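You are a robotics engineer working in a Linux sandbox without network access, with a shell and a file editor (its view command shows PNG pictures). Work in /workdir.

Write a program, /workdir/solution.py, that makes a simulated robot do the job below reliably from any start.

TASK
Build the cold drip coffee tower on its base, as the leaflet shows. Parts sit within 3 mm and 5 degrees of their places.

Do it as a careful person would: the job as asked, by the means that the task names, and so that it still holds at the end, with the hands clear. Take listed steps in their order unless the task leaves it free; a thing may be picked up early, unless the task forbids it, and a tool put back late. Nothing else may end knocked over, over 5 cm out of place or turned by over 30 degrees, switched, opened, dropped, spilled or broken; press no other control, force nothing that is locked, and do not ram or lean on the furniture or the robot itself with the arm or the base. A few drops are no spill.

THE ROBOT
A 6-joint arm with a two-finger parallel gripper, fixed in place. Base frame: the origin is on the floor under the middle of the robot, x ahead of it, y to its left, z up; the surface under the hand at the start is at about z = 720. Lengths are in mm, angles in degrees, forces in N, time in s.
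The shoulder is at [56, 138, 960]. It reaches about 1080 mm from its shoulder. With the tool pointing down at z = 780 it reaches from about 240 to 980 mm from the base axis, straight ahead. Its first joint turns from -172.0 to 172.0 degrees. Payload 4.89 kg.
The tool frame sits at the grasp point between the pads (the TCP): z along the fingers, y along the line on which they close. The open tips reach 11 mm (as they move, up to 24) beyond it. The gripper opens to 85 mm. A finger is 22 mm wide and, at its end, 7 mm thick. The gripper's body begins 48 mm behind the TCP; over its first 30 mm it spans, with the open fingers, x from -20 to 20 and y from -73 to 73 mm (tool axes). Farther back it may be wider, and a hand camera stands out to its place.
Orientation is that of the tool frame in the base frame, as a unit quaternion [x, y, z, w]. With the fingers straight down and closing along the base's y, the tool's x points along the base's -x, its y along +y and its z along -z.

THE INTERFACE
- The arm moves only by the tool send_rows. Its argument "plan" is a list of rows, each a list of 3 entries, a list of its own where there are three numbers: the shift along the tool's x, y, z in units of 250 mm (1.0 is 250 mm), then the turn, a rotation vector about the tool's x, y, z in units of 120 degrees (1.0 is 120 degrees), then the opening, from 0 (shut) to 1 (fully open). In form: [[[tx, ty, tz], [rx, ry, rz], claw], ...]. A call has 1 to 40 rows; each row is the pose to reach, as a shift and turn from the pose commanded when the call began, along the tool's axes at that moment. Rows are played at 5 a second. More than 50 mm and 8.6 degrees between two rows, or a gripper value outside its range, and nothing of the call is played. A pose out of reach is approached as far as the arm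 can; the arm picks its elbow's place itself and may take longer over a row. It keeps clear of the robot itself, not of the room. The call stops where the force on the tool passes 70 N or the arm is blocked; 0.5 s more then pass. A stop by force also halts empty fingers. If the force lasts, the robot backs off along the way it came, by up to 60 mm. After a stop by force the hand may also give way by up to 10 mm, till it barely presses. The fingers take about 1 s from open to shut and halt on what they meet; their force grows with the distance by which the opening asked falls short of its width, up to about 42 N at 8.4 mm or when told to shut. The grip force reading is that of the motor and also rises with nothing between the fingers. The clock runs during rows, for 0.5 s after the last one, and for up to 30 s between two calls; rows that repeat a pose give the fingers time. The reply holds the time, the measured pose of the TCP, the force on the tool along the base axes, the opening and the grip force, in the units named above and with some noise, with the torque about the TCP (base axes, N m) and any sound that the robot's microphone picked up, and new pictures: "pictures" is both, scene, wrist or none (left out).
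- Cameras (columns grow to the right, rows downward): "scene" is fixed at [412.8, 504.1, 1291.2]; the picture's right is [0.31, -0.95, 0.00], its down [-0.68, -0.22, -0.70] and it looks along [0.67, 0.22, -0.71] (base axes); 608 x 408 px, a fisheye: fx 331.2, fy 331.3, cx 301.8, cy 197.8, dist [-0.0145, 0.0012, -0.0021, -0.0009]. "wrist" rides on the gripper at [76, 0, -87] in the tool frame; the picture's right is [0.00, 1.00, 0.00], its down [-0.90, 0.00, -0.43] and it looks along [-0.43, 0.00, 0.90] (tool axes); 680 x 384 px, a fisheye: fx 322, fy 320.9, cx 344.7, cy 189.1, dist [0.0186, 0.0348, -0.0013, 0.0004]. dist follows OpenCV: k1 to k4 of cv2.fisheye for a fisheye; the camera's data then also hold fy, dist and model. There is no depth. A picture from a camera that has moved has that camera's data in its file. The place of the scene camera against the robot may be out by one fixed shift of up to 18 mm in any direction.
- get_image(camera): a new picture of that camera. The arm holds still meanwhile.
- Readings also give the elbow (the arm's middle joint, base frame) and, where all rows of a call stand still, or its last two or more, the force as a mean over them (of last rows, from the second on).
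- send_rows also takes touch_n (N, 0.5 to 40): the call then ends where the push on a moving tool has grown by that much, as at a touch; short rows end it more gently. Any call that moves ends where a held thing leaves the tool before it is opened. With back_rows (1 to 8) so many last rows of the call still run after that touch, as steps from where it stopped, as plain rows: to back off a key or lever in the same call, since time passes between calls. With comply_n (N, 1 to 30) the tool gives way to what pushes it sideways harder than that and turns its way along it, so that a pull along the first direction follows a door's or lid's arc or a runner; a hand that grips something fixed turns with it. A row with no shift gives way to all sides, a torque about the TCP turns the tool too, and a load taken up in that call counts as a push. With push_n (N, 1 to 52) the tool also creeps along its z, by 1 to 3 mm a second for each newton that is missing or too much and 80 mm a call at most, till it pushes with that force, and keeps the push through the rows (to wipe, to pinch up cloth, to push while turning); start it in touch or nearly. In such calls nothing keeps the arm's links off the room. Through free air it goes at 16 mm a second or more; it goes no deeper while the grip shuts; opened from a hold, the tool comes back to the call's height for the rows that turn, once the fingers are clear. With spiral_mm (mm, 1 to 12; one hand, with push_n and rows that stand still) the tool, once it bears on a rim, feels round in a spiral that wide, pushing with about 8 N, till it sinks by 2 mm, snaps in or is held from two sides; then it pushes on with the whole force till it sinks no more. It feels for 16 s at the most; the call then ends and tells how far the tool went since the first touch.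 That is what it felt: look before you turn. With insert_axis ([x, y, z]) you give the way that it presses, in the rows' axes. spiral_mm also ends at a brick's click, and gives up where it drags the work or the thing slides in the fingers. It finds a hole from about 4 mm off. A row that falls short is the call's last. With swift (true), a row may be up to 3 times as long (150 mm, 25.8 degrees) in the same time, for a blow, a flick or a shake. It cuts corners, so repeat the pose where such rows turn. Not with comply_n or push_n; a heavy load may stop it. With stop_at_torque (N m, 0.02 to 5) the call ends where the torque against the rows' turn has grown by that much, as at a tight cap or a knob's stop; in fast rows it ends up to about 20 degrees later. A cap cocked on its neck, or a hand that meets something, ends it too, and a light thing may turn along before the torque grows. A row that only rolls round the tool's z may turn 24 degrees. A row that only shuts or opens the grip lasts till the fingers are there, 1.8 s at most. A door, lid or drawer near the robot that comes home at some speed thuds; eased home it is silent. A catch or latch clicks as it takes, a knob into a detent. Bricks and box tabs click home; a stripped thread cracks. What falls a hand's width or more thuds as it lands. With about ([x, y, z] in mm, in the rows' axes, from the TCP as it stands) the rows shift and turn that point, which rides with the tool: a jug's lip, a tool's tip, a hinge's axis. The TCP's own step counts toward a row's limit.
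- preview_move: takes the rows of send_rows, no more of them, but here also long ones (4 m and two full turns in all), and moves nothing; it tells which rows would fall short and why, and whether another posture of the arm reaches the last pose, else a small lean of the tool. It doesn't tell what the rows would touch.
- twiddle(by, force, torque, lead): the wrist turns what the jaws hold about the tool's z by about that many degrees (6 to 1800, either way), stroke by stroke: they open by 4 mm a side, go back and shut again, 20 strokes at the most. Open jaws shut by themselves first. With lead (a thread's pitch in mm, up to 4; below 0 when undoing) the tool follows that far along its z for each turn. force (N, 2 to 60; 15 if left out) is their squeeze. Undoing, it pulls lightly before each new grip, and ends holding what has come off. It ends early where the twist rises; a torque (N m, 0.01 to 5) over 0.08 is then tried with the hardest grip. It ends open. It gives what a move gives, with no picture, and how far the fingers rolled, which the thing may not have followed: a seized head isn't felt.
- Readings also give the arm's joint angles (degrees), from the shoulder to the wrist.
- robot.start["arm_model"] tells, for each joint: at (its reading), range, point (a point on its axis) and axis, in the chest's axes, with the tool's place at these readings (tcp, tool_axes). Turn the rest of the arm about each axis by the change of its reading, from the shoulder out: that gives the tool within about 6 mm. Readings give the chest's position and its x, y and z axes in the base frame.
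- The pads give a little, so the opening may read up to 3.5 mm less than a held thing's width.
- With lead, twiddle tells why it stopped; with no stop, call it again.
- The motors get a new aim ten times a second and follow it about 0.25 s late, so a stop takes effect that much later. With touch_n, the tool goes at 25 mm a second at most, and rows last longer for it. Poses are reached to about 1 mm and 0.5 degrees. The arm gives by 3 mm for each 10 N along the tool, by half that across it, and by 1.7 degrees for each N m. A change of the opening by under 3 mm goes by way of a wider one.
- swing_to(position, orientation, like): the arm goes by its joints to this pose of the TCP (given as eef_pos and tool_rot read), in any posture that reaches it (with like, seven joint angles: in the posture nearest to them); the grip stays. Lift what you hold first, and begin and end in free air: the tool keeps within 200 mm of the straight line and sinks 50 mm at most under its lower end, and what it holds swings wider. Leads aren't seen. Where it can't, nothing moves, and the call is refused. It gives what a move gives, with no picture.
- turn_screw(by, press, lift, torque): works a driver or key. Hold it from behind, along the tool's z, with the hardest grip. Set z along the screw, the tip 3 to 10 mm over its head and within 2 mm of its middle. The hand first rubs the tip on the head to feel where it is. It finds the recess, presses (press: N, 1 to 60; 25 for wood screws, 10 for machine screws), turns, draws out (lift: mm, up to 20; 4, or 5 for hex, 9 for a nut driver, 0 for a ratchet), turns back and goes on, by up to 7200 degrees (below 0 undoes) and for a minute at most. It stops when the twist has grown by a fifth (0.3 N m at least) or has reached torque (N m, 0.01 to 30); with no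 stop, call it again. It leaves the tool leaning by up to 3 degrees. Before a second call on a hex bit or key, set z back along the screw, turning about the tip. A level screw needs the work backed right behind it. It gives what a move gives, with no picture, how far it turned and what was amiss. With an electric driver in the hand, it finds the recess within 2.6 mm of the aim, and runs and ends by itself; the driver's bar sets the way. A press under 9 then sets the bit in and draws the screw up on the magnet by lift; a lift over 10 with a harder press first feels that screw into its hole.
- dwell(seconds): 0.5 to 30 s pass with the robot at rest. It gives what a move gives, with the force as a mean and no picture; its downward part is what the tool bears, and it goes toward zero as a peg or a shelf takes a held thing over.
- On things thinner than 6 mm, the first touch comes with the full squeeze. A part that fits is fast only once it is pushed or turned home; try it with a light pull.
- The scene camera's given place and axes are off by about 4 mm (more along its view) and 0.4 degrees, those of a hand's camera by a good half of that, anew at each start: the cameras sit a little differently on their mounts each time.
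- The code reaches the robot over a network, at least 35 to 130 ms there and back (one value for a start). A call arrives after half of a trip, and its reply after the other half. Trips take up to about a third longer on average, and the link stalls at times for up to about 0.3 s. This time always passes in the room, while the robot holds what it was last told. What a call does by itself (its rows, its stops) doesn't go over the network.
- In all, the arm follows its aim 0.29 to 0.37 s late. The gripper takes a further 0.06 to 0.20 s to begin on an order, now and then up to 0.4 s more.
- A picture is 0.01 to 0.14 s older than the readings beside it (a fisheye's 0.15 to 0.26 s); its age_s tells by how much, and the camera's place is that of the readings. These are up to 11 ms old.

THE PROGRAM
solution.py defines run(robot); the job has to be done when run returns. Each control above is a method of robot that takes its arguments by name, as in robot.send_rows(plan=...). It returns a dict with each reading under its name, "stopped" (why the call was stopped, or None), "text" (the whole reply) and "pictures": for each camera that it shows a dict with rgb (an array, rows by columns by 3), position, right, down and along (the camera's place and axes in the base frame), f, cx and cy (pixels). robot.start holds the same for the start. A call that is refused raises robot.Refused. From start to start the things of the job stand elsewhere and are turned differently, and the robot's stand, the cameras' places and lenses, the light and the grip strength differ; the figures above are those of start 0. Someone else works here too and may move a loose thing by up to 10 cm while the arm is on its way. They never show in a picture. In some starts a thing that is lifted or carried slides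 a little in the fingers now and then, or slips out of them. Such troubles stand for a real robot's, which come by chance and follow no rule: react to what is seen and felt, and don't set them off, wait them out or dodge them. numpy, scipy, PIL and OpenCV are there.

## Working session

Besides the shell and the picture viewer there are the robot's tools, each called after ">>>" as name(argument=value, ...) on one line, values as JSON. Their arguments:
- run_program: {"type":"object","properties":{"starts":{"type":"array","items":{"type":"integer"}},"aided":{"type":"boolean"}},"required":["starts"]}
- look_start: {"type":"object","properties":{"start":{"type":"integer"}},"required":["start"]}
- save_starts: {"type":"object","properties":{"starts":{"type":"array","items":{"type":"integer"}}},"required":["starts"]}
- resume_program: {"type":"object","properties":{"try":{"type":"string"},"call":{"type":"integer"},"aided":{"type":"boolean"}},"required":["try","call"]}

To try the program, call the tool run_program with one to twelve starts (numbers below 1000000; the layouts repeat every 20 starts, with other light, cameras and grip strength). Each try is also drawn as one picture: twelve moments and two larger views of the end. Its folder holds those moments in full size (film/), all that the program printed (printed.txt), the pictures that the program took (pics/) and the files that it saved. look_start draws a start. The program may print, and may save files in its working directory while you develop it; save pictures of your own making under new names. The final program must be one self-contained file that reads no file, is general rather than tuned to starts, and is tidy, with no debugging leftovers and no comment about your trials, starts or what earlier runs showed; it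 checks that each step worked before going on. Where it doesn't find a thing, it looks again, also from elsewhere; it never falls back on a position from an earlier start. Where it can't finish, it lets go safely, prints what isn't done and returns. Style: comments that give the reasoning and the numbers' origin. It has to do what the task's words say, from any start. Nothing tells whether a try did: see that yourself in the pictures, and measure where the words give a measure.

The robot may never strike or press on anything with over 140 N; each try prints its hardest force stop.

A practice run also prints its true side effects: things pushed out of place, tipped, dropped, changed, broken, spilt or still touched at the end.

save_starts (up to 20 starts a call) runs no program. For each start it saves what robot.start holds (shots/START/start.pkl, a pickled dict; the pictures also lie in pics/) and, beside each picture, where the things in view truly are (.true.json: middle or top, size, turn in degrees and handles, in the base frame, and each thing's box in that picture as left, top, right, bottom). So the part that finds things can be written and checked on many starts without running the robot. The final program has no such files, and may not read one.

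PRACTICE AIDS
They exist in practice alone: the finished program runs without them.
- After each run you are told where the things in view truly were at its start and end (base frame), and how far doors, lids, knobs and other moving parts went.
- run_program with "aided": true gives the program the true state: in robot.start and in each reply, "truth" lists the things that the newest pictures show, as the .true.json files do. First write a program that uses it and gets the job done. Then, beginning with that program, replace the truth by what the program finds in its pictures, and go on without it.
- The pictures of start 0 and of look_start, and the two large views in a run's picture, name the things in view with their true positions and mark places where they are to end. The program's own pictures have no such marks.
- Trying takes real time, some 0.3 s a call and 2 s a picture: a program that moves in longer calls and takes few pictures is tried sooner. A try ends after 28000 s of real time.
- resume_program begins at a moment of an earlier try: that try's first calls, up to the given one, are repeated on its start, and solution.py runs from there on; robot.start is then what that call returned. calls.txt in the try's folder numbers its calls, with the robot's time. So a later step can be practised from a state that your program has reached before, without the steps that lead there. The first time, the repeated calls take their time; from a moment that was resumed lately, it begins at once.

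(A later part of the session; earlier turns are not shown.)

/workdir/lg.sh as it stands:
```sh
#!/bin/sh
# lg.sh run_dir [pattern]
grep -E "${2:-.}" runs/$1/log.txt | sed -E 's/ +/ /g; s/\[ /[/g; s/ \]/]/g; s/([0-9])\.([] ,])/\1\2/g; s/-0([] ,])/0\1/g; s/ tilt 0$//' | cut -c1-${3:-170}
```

```bash
cd /workdir && cat build.sh && ./build.sh final && wc solution.py && grep -n "INJECT\|DEV\|truth" solution.py | head; ls runs | tail -20
```

```text
#!/bin/sh
# dev: with logging; final: DEV lines stripped
cd /workdir
cat src/[a-y]_*.py | grep -v '# DEV$' > lib.py
if [ "$1" = final ]; then cp lib.py solution.py; else cat src/[a-z]_*.py > solution.py; fi
python3 -m py_compile solution.py
 1718 11397 88431 solution.py
018_start91
018_start92
018_start93
018_start94
019_start82
019_start83
019_start84
019_start86
019_start89
019_start90
019_start92
019_start95
020_start100
020_start101
020_start102
020_start103
020_start96
020_start97
020_start98
020_start99
```

```bash
cd /workdir && cat t16.py && cat t47.py && ./lg.sh 020_start100 '.' 200 | tail -60
```

```text
from dv import *
import lib
d=sys.argv[1]; cam=camera(d); ims=[]
for n in map(int,sys.argv[2:]):
    r=reply(d,n); im=r['pictures']['wrist']['rgb'].copy(); ims.append(label(im,str(n)))
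sheet(ims,2)
from t28 import *
import sys
ims=[]
for a in sys.argv[1:]:
    d,n,x,y,z=a.split(':'); d='runs/'+d; v=load(d,[int(n)])[0]
    ims.append(label(overlay(v,[],centre=v.project(np.array([float(x),float(y),float(z)])),size=150,zoom=2.6),d[-2:]+' '+n))
sheet(ims,4)
[728 v202] spot deck 0.41 [686.2 478.5 732] tilt 0.00 ERR [-3.8 10.5 -9] tilt 1
[728 v202] take deck [686.2 478.5 732] yaw,pitch [-134 8] open 55 room 1.82
[731 v203] spot deck 0.42 [686.2 478.7 732] tilt 0.00 ERR [-3.8 10.7 -9] tilt 1
[733 v204] fit deck 1 0.24 moved [-0.4 0.4 0] [0 0 -0.1] ERR [-4.2 11.1 -9] tilt 1
[734 v204] take deck [686.2 478.7 732] yaw,pitch [-133.9 8] open 55 room 1.82
[737 v205] spot deck 0.41 [686.2 478.9 732] tilt 0.00 ERR [-3.8 10.9 -9] tilt 1
[739 v206] fit deck 1 0.25 moved [-0.5 0.6 0] [0 0 0] ERR [-4.3 11.5 -9] tilt 1
[740 v206] take deck [686.2 478.9 732] yaw,pitch [-133.8 8] open 55 room 1.82
[743 v207] spot deck 0.44 [686 478.9 732] tilt 0.00 ERR [-4 10.9 -9] tilt 1
[745 v208] fit deck 1 0.27 moved [-0.4 0.6 0] [0 0 0] ERR [-4.4 11.5 -9] tilt 1
[746 v208] take deck [686 478.9 732] yaw,pitch [-133.8 8] open 55 room 1.82
[749 v209] spot deck 0.42 [686.2 479 732] tilt 0.00 ERR [-3.8 11 -9] tilt 1
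[751 v210] fit deck 1 0.25 moved [-0.3 0.7 0] [0 0 -0.1] ERR [-4.1 11.7 -9] tilt 1
[752 v210] PRINT deck: it is not seen clearly; trying again
[752 v210] SETBACK deck it is not seen clearly
[762 v213] guesses None [(0.58, [690.0, 468.0, 737.0]), (0.34, [690.0, 469.0, 725.0]), (0.24, [743.0, 523.0, 725.0])] TRUE [690.0, 468.0, 746.0] tilt 1 yaw -43.0
[772 v216] spot deck 0.42 [690.4 469.3 732] tilt 0.00 ERR [0.4 1.3 -9] tilt 1
[772 v216] fit deck 3 0.66 moved [0.2 0 0] [0 0 -0.1] ERR [0.4 -0.3 0]
[772 v216] fit drip spreader 3 0.74 moved [0.1 -0.1 0] [0 0 0] ERR [0.4 -0.2 -0.4]
[772 v216] take deck [690.4 469.3 732] yaw,pitch [-132.8 8] open 65 room 2.57
[776 v217] spot deck 0.40 [685.8 479.2 732] tilt 0.00 ERR [-4.2 11.2 -9] tilt 1
[776 v217] take deck [685.8 479.2 732] yaw,pitch [-133.7 8] open 55 room 1.82
[779 v218] spot deck 0.45 [689.4 464.9 732] tilt 0.00 ERR [-0.6 -3.1 -9] tilt 1
[779 v218] take deck [689.4 464.9 732] yaw,pitch [46.9 26] open 57 room 4.60
[783 v219] spot deck 0.44 [691.4 468.8 732] tilt 0.00 ERR [1.4 0.8 -9] tilt 1
[785 v220] follow deck k0.20 m0.33 [-3.1 0 0 0 0 0.3] kept [-0.1 -0.3 0 0 0 -0.2]
[785 v220] fit deck 1 0.33 moved [-3.1 0 0] [0 0 0.3] ERR [-1.6 0.8 -9] tilt 1
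[785 v220] follow deck k0.32 m0.37 [-1.6 0.1 0 0 0 0.7] kept [0.1 -0.2 0 0 0 0]
[785 v220] fit deck 2 0.32 moved [0.1 -0.2 0] [0 0 0] ERR [1.5 0.6 -9] tilt 1
[786 v220] take deck [691.4 468.8 732] yaw,pitch [-133.5 8] open 65 room 2.57
[790 v221] spot deck 0.41 [685.9 479 732] tilt 0.00 ERR [-4.1 11 -9] tilt 1
[790 v221] take deck [685.9 479 732] yaw,pitch [-133.7 8] open 55 room 1.82
[793 v222] spot deck 0.43 [686.2 478.9 732] tilt 0.00 ERR [-3.8 10.9 -9] tilt 1
[795 v223] follow deck k0.21 m0.26 [-0.4 1.4 0 0 0 0.4] kept [0.2 0.7 0 0 0 -0.3]
[795 v223] fit deck 1 0.21 moved [0.2 0.7 0] [0 0 -0.3] ERR [-3.6 11.6 -9] tilt 1
[796 v223] PRINT deck: it is not seen clearly; trying again
[796 v223] SETBACK deck it is not seen clearly
[806 v226] guesses None [(0.57, [690.0, 469.0, 737.0]), (0.32, [690.0, 470.0, 725.0]), (0.24, [742.0, 523.0, 725.0])] TRUE [690.0, 468.0, 746.0] tilt 1 yaw -43.0
[816 v229] spot deck 0.42 [690.2 469.4 732] tilt 0.00 ERR [0.2 1.4 -9] tilt 1
[816 v229] fit deck 3 0.66 moved [-0.2 0.1 0] [0 0 0.1] ERR [0.2 -0.1 0]
[816 v229] fit drip spreader 3 0.72 moved [-0.1 0.2 0] [0 0 0] ERR [0.2 0 -0.4]
[816 v229] take deck [690.2 469.4 732] yaw,pitch [-132.8 8] open 65 room 2.57
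[820 v230] spot deck 0.41 [686.1 478.9 732] tilt 0.00 ERR [-3.9 10.9 -9] tilt 1
[820 v230] take deck [686.1 478.9 732] yaw,pitch [-133.9 8] open 55 room 1.82
[823 v231] spot deck 0.43 [686.2 478.8 732] tilt 0.00 ERR [-3.8 10.8 -9] tilt 1
[825 v232] fit deck 1 0.25 moved [-0.3 0.3 0] [0 0 0.2] ERR [-4.2 11.1 -9] tilt 1
[826 v232] take deck [686.2 478.8 732] yaw,pitch [-133.9 8] open 55 room 1.82
[829 v233] spot deck 0.43 [686 478.9 732] tilt 0.00 ERR [-4 10.9 -9] tilt 1
[831 v234] fit deck 1 0.26 moved [-0.3 0.5 0] [0 0 0] ERR [-4.3 11.4 -9] tilt 1
[832 v234] take deck [686 478.9 732] yaw,pitch [-133.8 8] open 55 room 1.82
[835 v235] spot deck 0.43 [686.3 479 732] tilt 0.00 ERR [-3.7 11 -9] tilt 1
[837 v236] fit deck 1 0.26 moved [-0.4 0.4 0] [0 0 0.2] ERR [-4.2 11.4 -9] tilt 1
[838 v236] take deck [686.3 479 732] yaw,pitch [-133.8 8] open 55 room 1.82
[841 v237] spot deck 0.43 [686 479 732] tilt 0.00 ERR [-4 11 -9] tilt 1
[843 v238] fit deck 1 0.27 moved [-0.3 0.7 0] [0 0 0] ERR [-4.3 11.7 -9] tilt 1
[844 v238] PRINT deck: it is not seen clearly; trying again
[844 v238] SETBACK deck it is not seen clearly
[845 v238] FAILED the deck could not be fitted TRUE [690.0, 468.0, 746.0] tilt 1 yaw -43.0
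[845 v238] PRINT Stopped: the deck could not be fitted. Not fitted: lower deck, coffee chamber, drip spreader, dark post, dark post, dark post, dark post, upper deck, reservoir, valve, lid.
[846 v238] END cpu 782.00
```

```bash
cd /workdir && python3 t16.py runs/020_start100 213 216 218 226 && ./lg.sh 020_start100 '.' 200 | grep -n -i "deck" | head -60
```

```text
154:[324 v84] STEP 6 deck t 780.00
155:[324 v84] take deck [678.6 531.6 732] yaw,pitch [45.8 0] open 65 room 9.96
156:[327 v85] spot deck 0.86 [678.4 531.7 732] tilt 0.00 ERR [0.4 -0.3 0]
157:[329 v86] fit deck 1 0.80 moved [0.1 0 0] [0 0 0] ERR [0.5 -0.3 0]
158:[329 v86] fit deck 2 0.86 moved [0 0 0] [0 0 0] ERR [0.5 -0.3 0]
161:[336 v86] INJECT deck [683.9 422.6 914.3] 63.20
162:[336 v86] PRINT deck: it slipped out of the fingers; trying again
163:[336 v86] SETBACK deck it slipped out of the fingers
165:[357 v92] spot deck 0.44 [687.7 465.5 732] tilt 0.00 ERR [-0.3 -0.5 -10] tilt 1
166:[357 v92] fit deck 3 0.65 moved [0 0.1 0] [0 0 -0.1] ERR [0.2 -0.2 0]
168:[357 v92] take deck [687.7 465.5 732] yaw,pitch [45.5 26] open 57 room 5.04
169:[360 v93] spot deck 0.44 [690 465.7 732] tilt 0.00 ERR [2 -0.3 -10] tilt 1
170:[362 v94] follow deck k0.22 m0.32 [-2.4 1 0 0 0 0.8] kept [-0.3 0 0 0 0 0.3]
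171:[362 v94] fit deck 1 0.32 moved [-2.4 1 0] [0 0 0.8] ERR [-0.4 0.7 -10] tilt 1
172:[362 v94] follow deck k0.33 m0.40 [-1.7 0.9 0 0 0 0.7] kept [0 -0.2 0 0 0 -0.2]
173:[362 v94] fit deck 2 0.33 moved [0 -0.2 0] [0 0 -0.2] ERR [2 -0.4 -10] tilt 1
174:[363 v94] take deck [690 465.7 732] yaw,pitch [-134 8] open 65 room 2.57
175:[367 v95] spot deck 0.51 [687 465 732] tilt 0.00 ERR [-1 -1 -10] tilt 1
176:[369 v96] follow deck k0.31 m0.35 [-0.3 1.2 0 0 0 0.3] kept [0 0.1 0 0 0 -0.1]
177:[369 v96] fit deck 1 0.31 moved [0 0.1 0] [0 0 -0.1] ERR [-1.1 -0.9 -10] tilt 1
178:[369 v96] fit deck 2 0.43 moved [-0.1 0.1 0] [0 0 -0.1] ERR [-1.1 -1 -10] tilt 1
179:[372 v96] PRINT deck: the fingers met something; trying again
180:[372 v96] SETBACK deck the fingers met something
182:[392 v102] spot deck 0.44 [687.8 465.6 732] tilt 0.00 ERR [-0.2 -0.4 -10] tilt 1
183:[392 v102] fit deck 3 0.65 moved [-0.1 0.1 0] [0 0 0.1] ERR [0.1 -0.1 0]
185:[392 v102] take deck [687.8 465.6 732] yaw,pitch [45.6 26] open 57 room 4.95
186:[395 v103] spot deck 0.44 [690.6 465.9 732] tilt 0.00 ERR [2.6 -0.1 -10] tilt 1
187:[397 v104] follow deck k0.24 m0.34 [-3.5 0.6 0 0 0 0.3] kept [-0.9 0.2 0 0 0 0.3]
188:[397 v104] fit deck 1 0.34 moved [-3.5 0.6 0] [0 0 0.3] ERR [-0.9 0.5 -10] tilt 1
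189:[397 v104] fit deck 2 0.37 moved [-0.6 -0.1 0] [0 0 -0.2] ERR [2 -0.2 -10] tilt 1
190:[398 v104] take deck [690.6 465.9 732] yaw,pitch [-133.8 8] open 65 room 2.57
191:[402 v105] spot deck 0.53 [687.3 465 732] tilt 0.00 ERR [-0.7 -1 -10] tilt 1
192:[404 v106] fit deck 1 0.33 moved [-0.2 0.4 0] [0 0 -0.2] ERR [-0.8 -0.6 -10] tilt 1
193:[404 v106] fit deck 2 0.43 moved [-0.1 0 0] [0 0 -0.1] ERR [-0.8 -1 -10] tilt 1
194:[407 v106] PRINT deck: the fingers met something; trying again
195:[407 v106] SETBACK deck the fingers met something
197:[427 v112] spot deck 0.45 [687.9 465.7 732] tilt 0.00 ERR [-0.1 -0.3 -10] tilt 1
198:[427 v112] fit deck 3 0.65 moved [0 -0.1 0] [0 0 0] ERR [0.1 -0.3 0]
200:[427 v112] take deck [687.9 465.7 732] yaw,pitch [45.7 26] open 57 room 5.05
201:[430 v113] spot deck 0.47 [690.3 465.9 732] tilt 0.00 ERR [2.3 -0.1 -10] tilt 1
202:[432 v114] follow deck k0.20 m0.27 [-2.6 0.8 0 0 0 0.5] kept [-0.8 0 0 0 0 0.5]
203:[432 v114] fit deck 1 0.20 moved [-0.8 0 0] [0 0 0.5] ERR [1.5 -0.1 -10] tilt 1
204:[433 v114] take deck [690.3 465.9 732] yaw,pitch [-133.7 8] open 65 room 2.57
205:[437 v115] spot deck 0.52 [687 465.3 732] tilt 0.00 ERR [-1 -0.7 -10] tilt 1
206:[439 v116] fit deck 1 0.36 moved [-0.1 0.8 0] [0 0 0.3] ERR [-1.1 0.1 -10] tilt 1
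207:[439 v116] fit deck 2 0.45 moved [0 0.3 0] [0 0 0.1] ERR [-1 -0.4 -10] tilt 1
208:[442 v116] PRINT deck: the fingers met something; trying again
209:[442 v116] SETBACK deck the fingers met something
211:[462 v122] spot deck 0.44 [687.6 465.5 732] tilt 0.00 ERR [-0.4 -0.5 -10] tilt 1
212:[462 v122] fit deck 3 0.66 moved [0 0 0] [0 0 0] ERR [0.1 -0.3 0]
214:[462 v122] take deck [687.6 465.5 732] yaw,pitch [45.3 26] open 57 room 4.83
215:[465 v123] spot deck 0.49 [690 465.9 732] tilt 0.00 ERR [2 -0.1 -10] tilt 1
216:[467 v124] follow deck k0.20 m0.25 [-2.5 0.6 0 0 0 0.8] kept [-0.4 0 0 0 0 0.1]
217:[467 v124] fit deck 1 0.20 moved [-0.4 0 0] [0 0 0.1] ERR [1.6 -0.1 -10] tilt 1
218:[468 v124] take deck [690 465.9 732] yaw,pitch [-134 8] open 65 room 2.57
219:[472 v125] spot deck 0.50 [687.2 465.4 732] tilt 0.00 ERR [-0.8 -0.6 -10] tilt 1
220:[474 v126] fit deck 1 0.37 moved [-0.5 0.5 0] [0 0 0.1] ERR [-1.3 -0.1 -10] tilt 1
221:[474 v126] fit deck 2 0.45 moved [-0.3 0.2 0] [0 0 -0.2] ERR [-1.1 -0.4 -10] tilt 1
222:[477 v126] PRINT deck: the fingers met something; trying again
223:[477 v126] SETBACK deck the fingers met something
```

View /workdir/v/a.png

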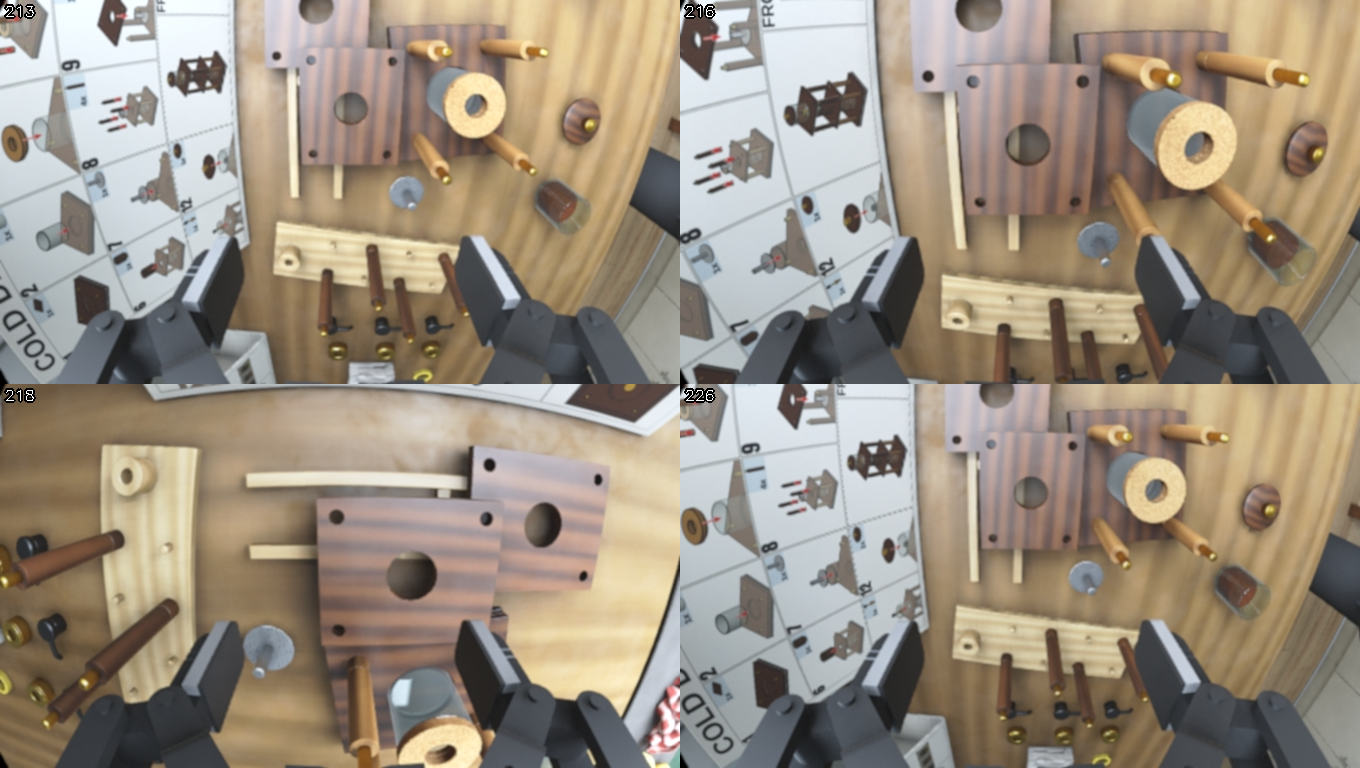

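```bash
cd /workdir && grep -n "rests" src/*.py; grep -n "^def \|^class \|^    def " src/[a-e]_*.py | awk -F: '{printf "%s:%s:%s\n",$1,$2,$3}' | sed 's/src\///' | cut -c1-110
```

```text
src/c_vision.py:193:        """The best places, 25 mm apart or more, for a shape that rests in the pose `rest`
src/e_task.py:36:def rests(shape, table):
src/e_task.py:337:        for rest in ways or rests(shape, self.table)[:1]:
src/e_task.py:359:        """Whether a fallen post is sunk in the table, or has a half that rests on nothing known.
src/e_task.py:500:        if thing.shape in POSTS and not standing(thing.pose, 10):  # what it rests on is only a guess
src/e_task.py:554:            found = self.candidates(chart, shape, rests(shape, self.table))
src/e_task.py:565:        ways, last = rests(part.shape, self.table), part.middle()
src/e_task.py:628:            return self.spot(part, views, 125, [rest for rest in rests(part.shape, self.table) if standing(rest) == stands])
src/e_task.py:910:        a free place, or else straight down till it rests."""
a_head.py:20:def turn(axis, degrees)
a_head.py:25:def spin(vector)
a_head.py:30:def rotvec(matrix)
a_head.py:34:def pose(position=(0, 0, 0), rotation=np.eye(3))
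a_head.py:40:def inverse(matrix)
a_head.py:44:def apply(matrix, points)
a_head.py:48:def shifted(matrix, shift)
a_head.py:53:def unit(vector)
a_head.py:57:def heading(vector)
a_head.py:61:def angle_between(a, b)
a_head.py:65:def wrap(degrees, period=360)
a_head.py:69:def apart(a, b)
a_head.py:74:def down(yaw, pitch=0)
b_parts.py:5:def black(image)
b_parts.py:10:def brassy(image)
b_parts.py:15:def golden(image)
b_parts.py:22:class Shape
b_parts.py:25:    def __init__(self, name, clear=False, marks=())
b_parts.py:32:    def trace(self, points, tangents)
b_parts.py:37:    def line(self, start, end, count)
b_parts.py:41:    def ring(self, radius, z, x=0, y=0)
b_parts.py:47:    def fill(self, bottom, top, radius=0, half=(0, 0), x=0, y=0)
b_parts.py:51:    def rod(self, radius, bottom, top, x=0, y=0)
b_parts.py:56:    def pin(self, bottom, top, x=0, y=0)
b_parts.py:60:    def board(self, half, bottom, top)
b_parts.py:66:    def edges(self, eye)
b_parts.py:83:    def girth(self)
b_parts.py:87:    def height(self)
b_parts.py:90:    def middle(self)
b_parts.py:93:    def hull(self)
b_parts.py:100:    def beside(self, flat)
b_parts.py:105:    def distance(self, points)
b_parts.py:112:    def hides(self, eye, points, grow)
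b_parts.py:123:class Thing
b_parts.py:126:    def __init__(self, shape, place)
b_parts.py:129:    def middle(self)
b_parts.py:132:    def hull(self)
b_parts.py:135:    def distance(self, points)
b_parts.py:138:    def hides(self, eye, points)
c_vision.py:5:def tip_reach(width)
c_vision.py:10:def reading_pose(reply)
c_vision.py:14:def picture_pose(picture)
c_vision.py:19:class Camera
c_vision.py:22:    def __init__(self, start)
c_vision.py:30:    def correct(self, error)
c_vision.py:34:    def project(self, points, eye)
c_vision.py:42:    def blank(self, mask, corners, eye)
c_vision.py:49:    def mask(self, width)
c_vision.py:66:class Sight
c_vision.py:69:    def __init__(self, camera, tool, width, things)
c_vision.py:73:    def screen(self, things)
c_vision.py:78:    def eye(self)
c_vision.py:81:    def project(self, points)
c_vision.py:84:    def sees(self, points, apart_from=())
c_vision.py:93:    def edges(self, shape, place, apart_from=())
c_vision.py:103:class View(Sight)
c_vision.py:106:    def __init__(self, camera, reply, things=())
c_vision.py:115:    def keep_news(self, earlier, things, table)
c_vision.py:128:def sample(layer, pixels)
c_vision.py:138:def edge_directions(image, half_edge)
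c_vision.py:145:class Chart
c_vision.py:149:    def __init__(self, views, window, step, rim)
c_vision.py:154:    def drawn(self, z)
c_vision.py:167:    def blend(self, z, feature)
c_vision.py:174:    def spectrum(self, z)
c_vision.py:179:    def share(self, colour, z)
c_vision.py:186:    def marked(self, shape, place)
c_vision.py:192:    def matches(self, shape, rest, yaws, count)
c_vision.py:229:def nudged(place, change, frame)
c_vision.py:234:def edge_pixels(view, pixels, normals, reach)
c_vision.py:248:def sightings(views, shape, place, reach, apart_from)
c_vision.py:260:def misfit(found, place)
c_vision.py:266:def settle(misfits, x, reach, worth)
c_vision.py:277:def refine(views, shape, place, spread, frame=None, start=None, apart_from=())
c_vision.py:284:    def fitted(x)
c_vision.py:296:def agreement(views, shape, place, apart_from=(), moves=None, expected=0)
c_vision.py:314:def search(views, shape, place, grid, frame=None, apart_from=())
c_vision.py:324:def follow(views, thing, place, frame, small, large, grid)
c_vision.py:337:def calibrate(camera, views, things)
c_vision.py:339:    def places(x)
c_vision.py:344:    def alone(view, thing)
d_arm.py:12:def hand_spheres(width)
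d_arm.py:23:class Arm
d_arm.py:26:    def __init__(self, robot)
d_arm.py:33:    def tool(self)
d_arm.py:37:    def width(self)
d_arm.py:40:    def plane(self, tool)
d_arm.py:45:    def links(self, tool, spare=0)
d_arm.py:64:    def room(self, tools, width, things, table, load=None, spare=0)
d_arm.py:84:    def stance(self, tool)
d_arm.py:91:    def path(self, poses, step)
d_arm.py:111:    def rows(self, poses)
d_arm.py:120:    def reaches(self, poses)
d_arm.py:126:    def send(self, poses, **options)
d_arm.py:131:    def play(self, poses)
d_arm.py:141:    def move(self, *poses, step=48)
d_arm.py:157:    def error(self)
d_arm.py:162:    def feel(self, goal, force=3, step=4)
d_arm.py:177:    def grip(self, opening)
d_arm.py:181:    def picture(self)
e_task.py:15:def standing(place, lean=25)
e_task.py:19:def centred(shape, place)
e_task.py:24:def lying(shape, circles, levels)
e_task.py:32:def flat(shape)
e_task.py:36:def rests(shape, table)
e_task.py:48:def turns(shape, rest)
e_task.py:57:def footing(shape, place)
e_task.py:65:def fit_fallen(views, shape, place, apart_from)
e_task.py:80:def around(part, reach)
e_task.py:105:def lying_grip(part, width, along, yaw, pitch, aside=0, depth=12)
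e_task.py:118:def grips(part, table)
e_task.py:140:def flat_grips(part)
e_task.py:154:class Seat
e_task.py:157:    def __init__(self, supports, point)
e_task.py:162:    def pose(self)
e_task.py:170:    def tools(self, hold)
e_task.py:175:    def touched(self)
e_task.py:180:class Spot
e_task.py:184:    def __init__(self, shape, place)
e_task.py:187:    def tools(self, hold)
e_task.py:190:    def touched(self)
e_task.py:198:class Stuck(Exception)
e_task.py:202:class Setback(Stuck)
e_task.py:206:class Lost(Setback)
e_task.py:210:class Hemmed(Setback)
e_task.py:224:class Builder
e_task.py:225:    def __init__(self, robot)
e_task.py:234:    def things(self, *apart_from)
e_task.py:239:    def room(self, tools)
e_task.py:243:    def raised(self, tool, level)
e_task.py:250:    def check_grip(self)
e_task.py:258:    def go(self, *poses, step=48)
e_task.py:269:    def travel(self, goal)
e_task.py:290:    def rise(self, height)
e_task.py:295:    def back_off(self)
e_task.py:303:    def look(self)
e_task.py:310:    def look_from(self, tool)
e_task.py:316:    def look_down(self, thing, height, yaws)
e_task.py:324:    def survey(self, turned)
e_task.py:333:    def candidates(self, chart, shape, ways=None, apart_from=())
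e_task.py:358:    def floats(self, shape, place, apart_from)
e_task.py:366:    def taken(self, shape, place, apart_from=())
e_task.py:380:    def take_stock(self)
e_task.py:402:    def focus(self, views)
e_task.py:413:    def find_kit(self, views)
e_task.py:443:    def find_loose(self, views)
e_task.py:455:    def calibrate(self, views)
e_task.py:480:    def sort_posts(self)
e_task.py:494:    def measure(self, thing, views, least=SURE)
e_task.py:508:    def spot(self, part, views, reach, ways)
e_task.py:520:    def racked(self)
e_task.py:525:    def relocate(self, thing)
e_task.py:543:    def guesses(self, part)
e_task.py:563:    def seek(self, part)
e_task.py:588:    def best_of(self, tools, width, apart_from=())
e_task.py:606:    def plan(self, part, seat)
e_task.py:622:    def find_again(self, part, views)
e_task.py:631:    def approach(self, part, seat)
e_task.py:659:    def take(self, part, seat)
e_task.py:679:    def check_hold(self)
e_task.py:693:    def viewpoint(self, goal, seat)
e_task.py:706:    def insert(self, goal, seat, tries)
e_task.py:734:    def release(self)
e_task.py:741:    def put(self, seat)
e_task.py:763:    def inspect(self, part, seat)
e_task.py:781:    def clearings(self, part, upright)
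e_task.py:792:    def set_down(self)
e_task.py:805:    def make_room(self, part)
e_task.py:816:    def lay_aside(self, part)
e_task.py:827:    def stand_up(self, part)
e_task.py:847:    def next_part(self, shape)
e_task.py:860:    def fit(self, shape, seat)
e_task.py:892:    def build(self)
e_task.py:908:    def withdraw(self)
e_task.py:925:def run(robot)
```

```bash
cd /workdir && cat src/a_head.py src/b_parts.py
```

```text
"""Build the cold drip tower, in the leaflet's order, with the wrist camera and touch.

Lengths are in mm and angles in degrees. A pose is a 4x4 matrix in the base frame.
A part's own frame has its origin in the middle of its foot and z up its axis.
"""
from collections import namedtuple
from contextlib import suppress
from itertools import dropwhile, islice, product

import cv2
import numpy as np
from scipy.fft import fft2, ifft2
from scipy.spatial.transform import Rotation

UP = np.array([0.0, 0.0, 1.0])


# ---------------------------------------------------------------- poses

def turn(axis, degrees):
    """Rotation matrix about 'x', 'y' or 'z'."""
    return Rotation.from_euler(axis, degrees, degrees=True).as_matrix()


def spin(vector):
    """Rotation matrix of a rotation vector."""
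    return Rotation.from_rotvec(vector, degrees=True).as_matrix()


def rotvec(matrix):
    return Rotation.from_matrix(matrix[:3, :3]).as_rotvec(degrees=True)


def pose(position=(0, 0, 0), rotation=np.eye(3)):
    matrix = np.eye(4)
    matrix[:3, :3], matrix[:3, 3] = rotation, position
    return matrix


def inverse(matrix):
    return pose(-matrix[:3, :3].T @ matrix[:3, 3], matrix[:3, :3].T)


def apply(matrix, points):
    return np.asarray(points, float) @ matrix[:3, :3].T + matrix[:3, 3]


def shifted(matrix, shift):
    """The same pose, moved along the base's axes."""
    return pose(matrix[:3, 3] + shift, matrix[:3, :3])


def unit(vector):
    return vector / (np.linalg.norm(vector, axis=-1, keepdims=True) + 1e-9)


def heading(vector):
    return np.degrees(np.arctan2(vector[1], vector[0]))


def angle_between(a, b):
    return np.degrees(np.arccos(np.clip(unit(a) @ unit(b), -1, 1)))


def wrap(degrees, period=360):
    return (degrees + period / 2) % period - period / 2


def apart(a, b):
    """Distance between two poses, seen from above."""
    return np.linalg.norm(a[:2, 3] - b[:2, 3])


def down(yaw, pitch=0):
    """Tool axes with the fingers down. The camera looks toward yaw; a pitch below 0
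    leans the fingers that way too."""
    return turn('z', yaw) @ np.diag([-1.0, 1.0, -1.0]) @ turn('y', pitch)



# ---------------------------------------------------------------- shapes

def black(image):
    red, _, blue = cv2.split(image)
    return (red < 1.5 * blue + 5) & (red < 150)  # even in the shade, wood is twice as red as blue


def brassy(image):
    red, _, blue = cv2.split(image)
    return red > 1.5 * blue + 10


def golden(image):
    """A brass pin is at least 0.1 yellower than the wood round it, even in the glare."""
    _, green, blue = cv2.split(image)
    yellow = (green - blue) / (green + 10)
    return np.clip((yellow - cv2.GaussianBlur(yellow, (0, 0), 6)) / 0.1, 0.3, 1)  # 0.3: it may be hidden


class Shape:
    """A thing as the camera and the hand meet it: its edges, and the solids that it fills."""

    def __init__(self, name, clear=False, marks=()):
        self.name, self.clear = name, clear  # clear: of glass, so it hides nothing behind it
        self.marks = marks  # colours at heights on its axis, where the outline alone would mislead
        self.points, self.tangents = np.zeros((0, 3)), np.zeros((0, 3))
        self.walls = []
        self.solids = np.zeros((0, 7))  # x, y, half length, half width, radius, bottom, top

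    def trace(self, points, tangents):
        self.points = np.vstack([self.points, points])
        self.tangents = np.vstack([self.tangents, tangents])
        return self

    def line(self, start, end, count):
        way = np.subtract(end, start)
        return self.trace(start + way * np.linspace(0.06, 0.94, count)[:, None], np.tile(unit(way), (count, 1)))

    def ring(self, radius, z, x=0, y=0):
        count = int(8 + 1.5 * radius)
        a = np.arange(count) * 2 * np.pi / count
        return self.trace(np.c_[x + radius * np.cos(a), y + radius * np.sin(a), np.full(count, z)],
                          np.c_[-np.sin(a), np.cos(a), np.zeros(count)])

    def fill(self, bottom, top, radius=0, half=(0, 0), x=0, y=0):
        self.solids = np.vstack([self.solids, (x, y, *half, radius, bottom, top)])
        return self

    def rod(self, radius, bottom, top, x=0, y=0):
        """An upright cylinder; the sides of its outline depend on where it is seen from."""
        self.walls.append((x, y, radius, bottom, top))
        return self.fill(bottom, top, radius, x=x, y=y)

    def pin(self, bottom, top, x=0, y=0):
        """A brass pin with a small chamfer."""
        return self.rod(3.9, bottom, top - 1.5, x, y).ring(2.9, top, x, y).fill(top - 1.5, top, 2.9, x=x, y=y)

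    def board(self, half, bottom, top):
        corners = np.array([(half[0] * a, half[1] * b, top) for a, b in ((1, 1), (-1, 1), (-1, -1), (1, -1))])
        for start, end in zip(corners, np.roll(corners, -1, 0)):
            self.line(start, end, 16)
        return self.fill(bottom, top, half=half)

    def edges(self, eye):
        """Points on the edges that show from the eye, and their tangents (all in the own frame)."""
        points, tangents = [self.points], [self.tangents]
        for x, y, radius, bottom, top in self.walls:
            towards = eye[:2] - (x, y)
            if np.hypot(*towards) > radius + 0.15 * abs(eye[2] - top):  # else seen end on
                z = np.linspace(bottom, top, int(4 + (top - bottom) / 6))[1:-1]
                for side in (1, -1):
                    a = np.arctan2(*towards[::-1]) + side * np.arccos(radius / np.hypot(*towards))
                    points.append(np.c_[np.tile((x + radius * np.cos(a), y + radius * np.sin(a)), (len(z), 1)), z])
                    tangents.append(np.tile(UP, (len(z), 1)))
        points, tangents = np.vstack(points), np.vstack(tangents)
        showing = ~self.hides(eye, points, -0.3)
        if self.clear and angle_between(eye - self.middle(), UP) < 60:
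            showing |= points[:, 2] >= self.solids[0, 5]  # from above, all of its body shows through
        return points[showing], tangents[showing]

    def girth(self):
        """How far the thing reaches out from its axis."""
        return np.hypot(*self.points[:, :2].T).max()

    def height(self):
        return self.solids[:, 6].max()

    def middle(self):
        return self.height() / 2 * UP

    def hull(self):
        """Points round the top and the bottom of each solid."""
        a = np.arange(12) * np.pi / 6
        spokes = np.c_[np.cos(a), np.sin(a)]
        return np.array([(*((x, y) + radius * s + np.clip(2 * s, -1, 1) * (hx, hy)), z)
                         for x, y, hx, hy, radius, *levels in self.solids for z in levels for s in spokes])

    def beside(self, flat):
        """Signed distance from each solid's footprint; flat is points x solids x 2."""
        d = np.abs(flat - self.solids[:, :2]) - self.solids[:, 2:4]
        return np.linalg.norm(np.maximum(d, 0), axis=-1) + np.minimum(d.max(-1), 0) - self.solids[:, 4]

    def distance(self, points):
        """Signed distance of points (own frame) from the nearest solid."""
        flat = self.beside(points[:, None, :2])
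        tall = np.maximum(self.solids[:, 5] - points[:, 2:], points[:, 2:] - self.solids[:, 6])
        outside = np.hypot(np.maximum(flat, 0), np.maximum(tall, 0))
        return (outside + np.minimum(np.maximum(flat, tall), 0)).min(1)

    def hides(self, eye, points, grow):
        """Which sight lines pass through the solids, these grown by so many mm."""
        start, way = points[:, None], (eye - points)[:, None] + 1e-9
        levels = [(self.solids[:, k] + g - start[..., 2]) / way[..., 2] for k, g in ((5, -grow), (6, grow))]
        first, last = np.clip(np.minimum(*levels), 0, 1), np.clip(np.maximum(*levels), 0, 1)
        nearest = ((self.solids[:, :2] - start[..., :2]) * way[..., :2]).sum(-1) / (way[..., :2] ** 2).sum(-1)
        gap = np.min([self.beside(start[..., :2] + way[..., :2] * t[..., None])
                      for t in (first, np.clip(nearest, first, last), last)], 0)
        return ((gap < grow) & (last > first)).any(1)


class Thing:
    """A shape and where it is believed to be."""

    def __init__(self, shape, place):
        self.shape, self.pose = shape, place

    def middle(self):
        return apply(self.pose, self.shape.middle())

    def hull(self):
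        return apply(self.pose, self.shape.hull())

    def distance(self, points):
        return self.shape.distance(apply(inverse(self.pose), points))

    def hides(self, eye, points):
        local = inverse(self.pose)
        return self.shape.hides(apply(local, eye), apply(local, points), 1.5)


# The kit's sizes, measured in close wrist pictures and by touch.
CORNERS = [(50, 40), (-50, 40), (-50, -40), (50, -40)]  # pins of the base, holes of a deck
BASE_TOP, RECESS_FLOOR, RACK_TOP, RAIL_TOP = 21, 14, 10, 12
RACK_SLOTS = [(x, y) for y in (-105.5, -53.5, -1.5, 50.5) for x in (-26, 26)]
RACK_SOCKET = (0, 104.5)

BASE = Shape('base').board((73.8, 63.85), 0, BASE_TOP).fill(0, 19, half=(75, 65)).ring(29.7, BASE_TOP - 0.3)
DECK = Shape('deck').board((62.5, 52.5), 0, 10).ring(17.4, 10)
for corner in CORNERS:
    BASE.pin(BASE_TOP, 35, *corner)
    DECK.ring(4.65, 10, *corner)
GLASS = (Shape('catch glass', clear=True).rod(28.5, 0, 66)
         .ring(28.4, 65.6).ring(25.9, 66).ring(25.6, 5.3).ring(28.2, 0.3))
GLASS_FLOOR = Shape('floor of the catch glass').ring(25.6, 5.3)
CORK = Shape('cork ring').rod(29.3, 7, 14.7).fill(0, 7, 25).ring(29.3, 14.7).ring(11, 14.7).ring(29.4, 7)
CHAMBER = (Shape('coffee chamber', clear=True).rod(26, 14, 76).rod(16.4, 0, 13.9).ring(16.2, 0.2)
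           .ring(26.1, 75.5).ring(23.35, 76).ring(22.65, 49.2).ring(26, 15))
SPREADER = Shape('drip spreader').fill(0, 3, 21.8).rod(4.8, 3, 39.2).ring(21.8, 3).ring(4.2, 39.2).ring(4.75, 3)
RESERVOIR = (Shape('reservoir', clear=True).rod(31, 12.5, 74).rod(16.4, 0, 12.4).ring(16.2, 0.2)
             .ring(30.8, 74).ring(28.3, 74).ring(28, 17).ring(30.85, 13.7).ring(5.55, 17))
LID = (Shape('lid').fill(0, 6.2, 27.3).fill(6.2, 10.1, 32).rod(9, 10.1, 26.5)
       .ring(32, 6.2).ring(32, 10.1).ring(8.6, 26.5))
VALVE = (Shape('valve', marks=((black, 68), (brassy, 18)))
         .rod(4.7, 8, 25).rod(9.8, 25, 27.5).rod(2.25, 27.5, 61).rod(7.3, 61, 74)
         .fill(0, 8, 2).ring(9.75, 25).ring(9.6, 27.5).ring(7, 61).ring(7.1, 74))
PALE_POST = Shape('pale post', marks=((golden, 105),)).rod(8.3, 0, 88).ring(8.3, 0).ring(8.3, 88).pin(88, 112)
DARK_POST = Shape('dark post', marks=((golden, 107),)).rod(8.3, 0, 100).ring(8.3, 0).ring(8.3, 100).pin(100, 113)
SOCKET = Shape('valve socket').rod(13.5, RACK_TOP, 33).ring(13.5, 33).ring(5.8, 33)
RACK = Shape('rack').board((45, 127), 0, RACK_TOP)
FULL_RACK = Shape('rack of posts').board((45, 127), 0, RACK_TOP).ring(13.5, 33, *RACK_SOCKET).ring(5.8, 33, *RACK_SOCKET)
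for slot in RACK_SLOTS:  # pale and dark posts alike, to find the rack by
    FULL_RACK.rod(8.3, RACK_TOP, 104, *slot).ring(8.3, RACK_TOP, *slot).pin(110, 122, *slot).ring(3.9, 120, *slot)
    RACK.fill(RACK_TOP, 24, 4, x=slot[0], y=slot[1])
RAILS = Shape('rails').fill(0, RAIL_TOP, half=(135, 4), y=25).fill(0, RAIL_TOP, half=(135, 4), y=-25)
# Our leaflet, the next kit's to its left, and the window sill in the gap; z runs up the sheets.
LEAFLETS = (Shape('leaflets', clear=True).fill(0, 320, half=(210, 40), y=40)
            .fill(0, 320, half=(215, 40), x=-615, y=40).fill(0, 320, half=(100, 10), x=-305, y=80)
            .line((-210, 0, 1), (210, 0, 1), 14).line((-210, 0, 0), (-210, 0, 280), 11).line((210, 0, 0), (210, 0, 280), 11))
PUMP = (Shape('pump head', marks=((black, 24),))  # of the next kit, which stands beside the rack
        .rod(12.5, 0, 25).ring(12.5, 24).fill(0, 25, half=(13, 3), x=25)
        .line((13, 3, 21), (35, 3, 21), 8).line((13, -3, 21), (35, -3, 21), 8))
TOWER = Shape('tower').fill(0, 232, half=(62.5, 52.5)).fill(232, 290, 31)  # as it will stand
```

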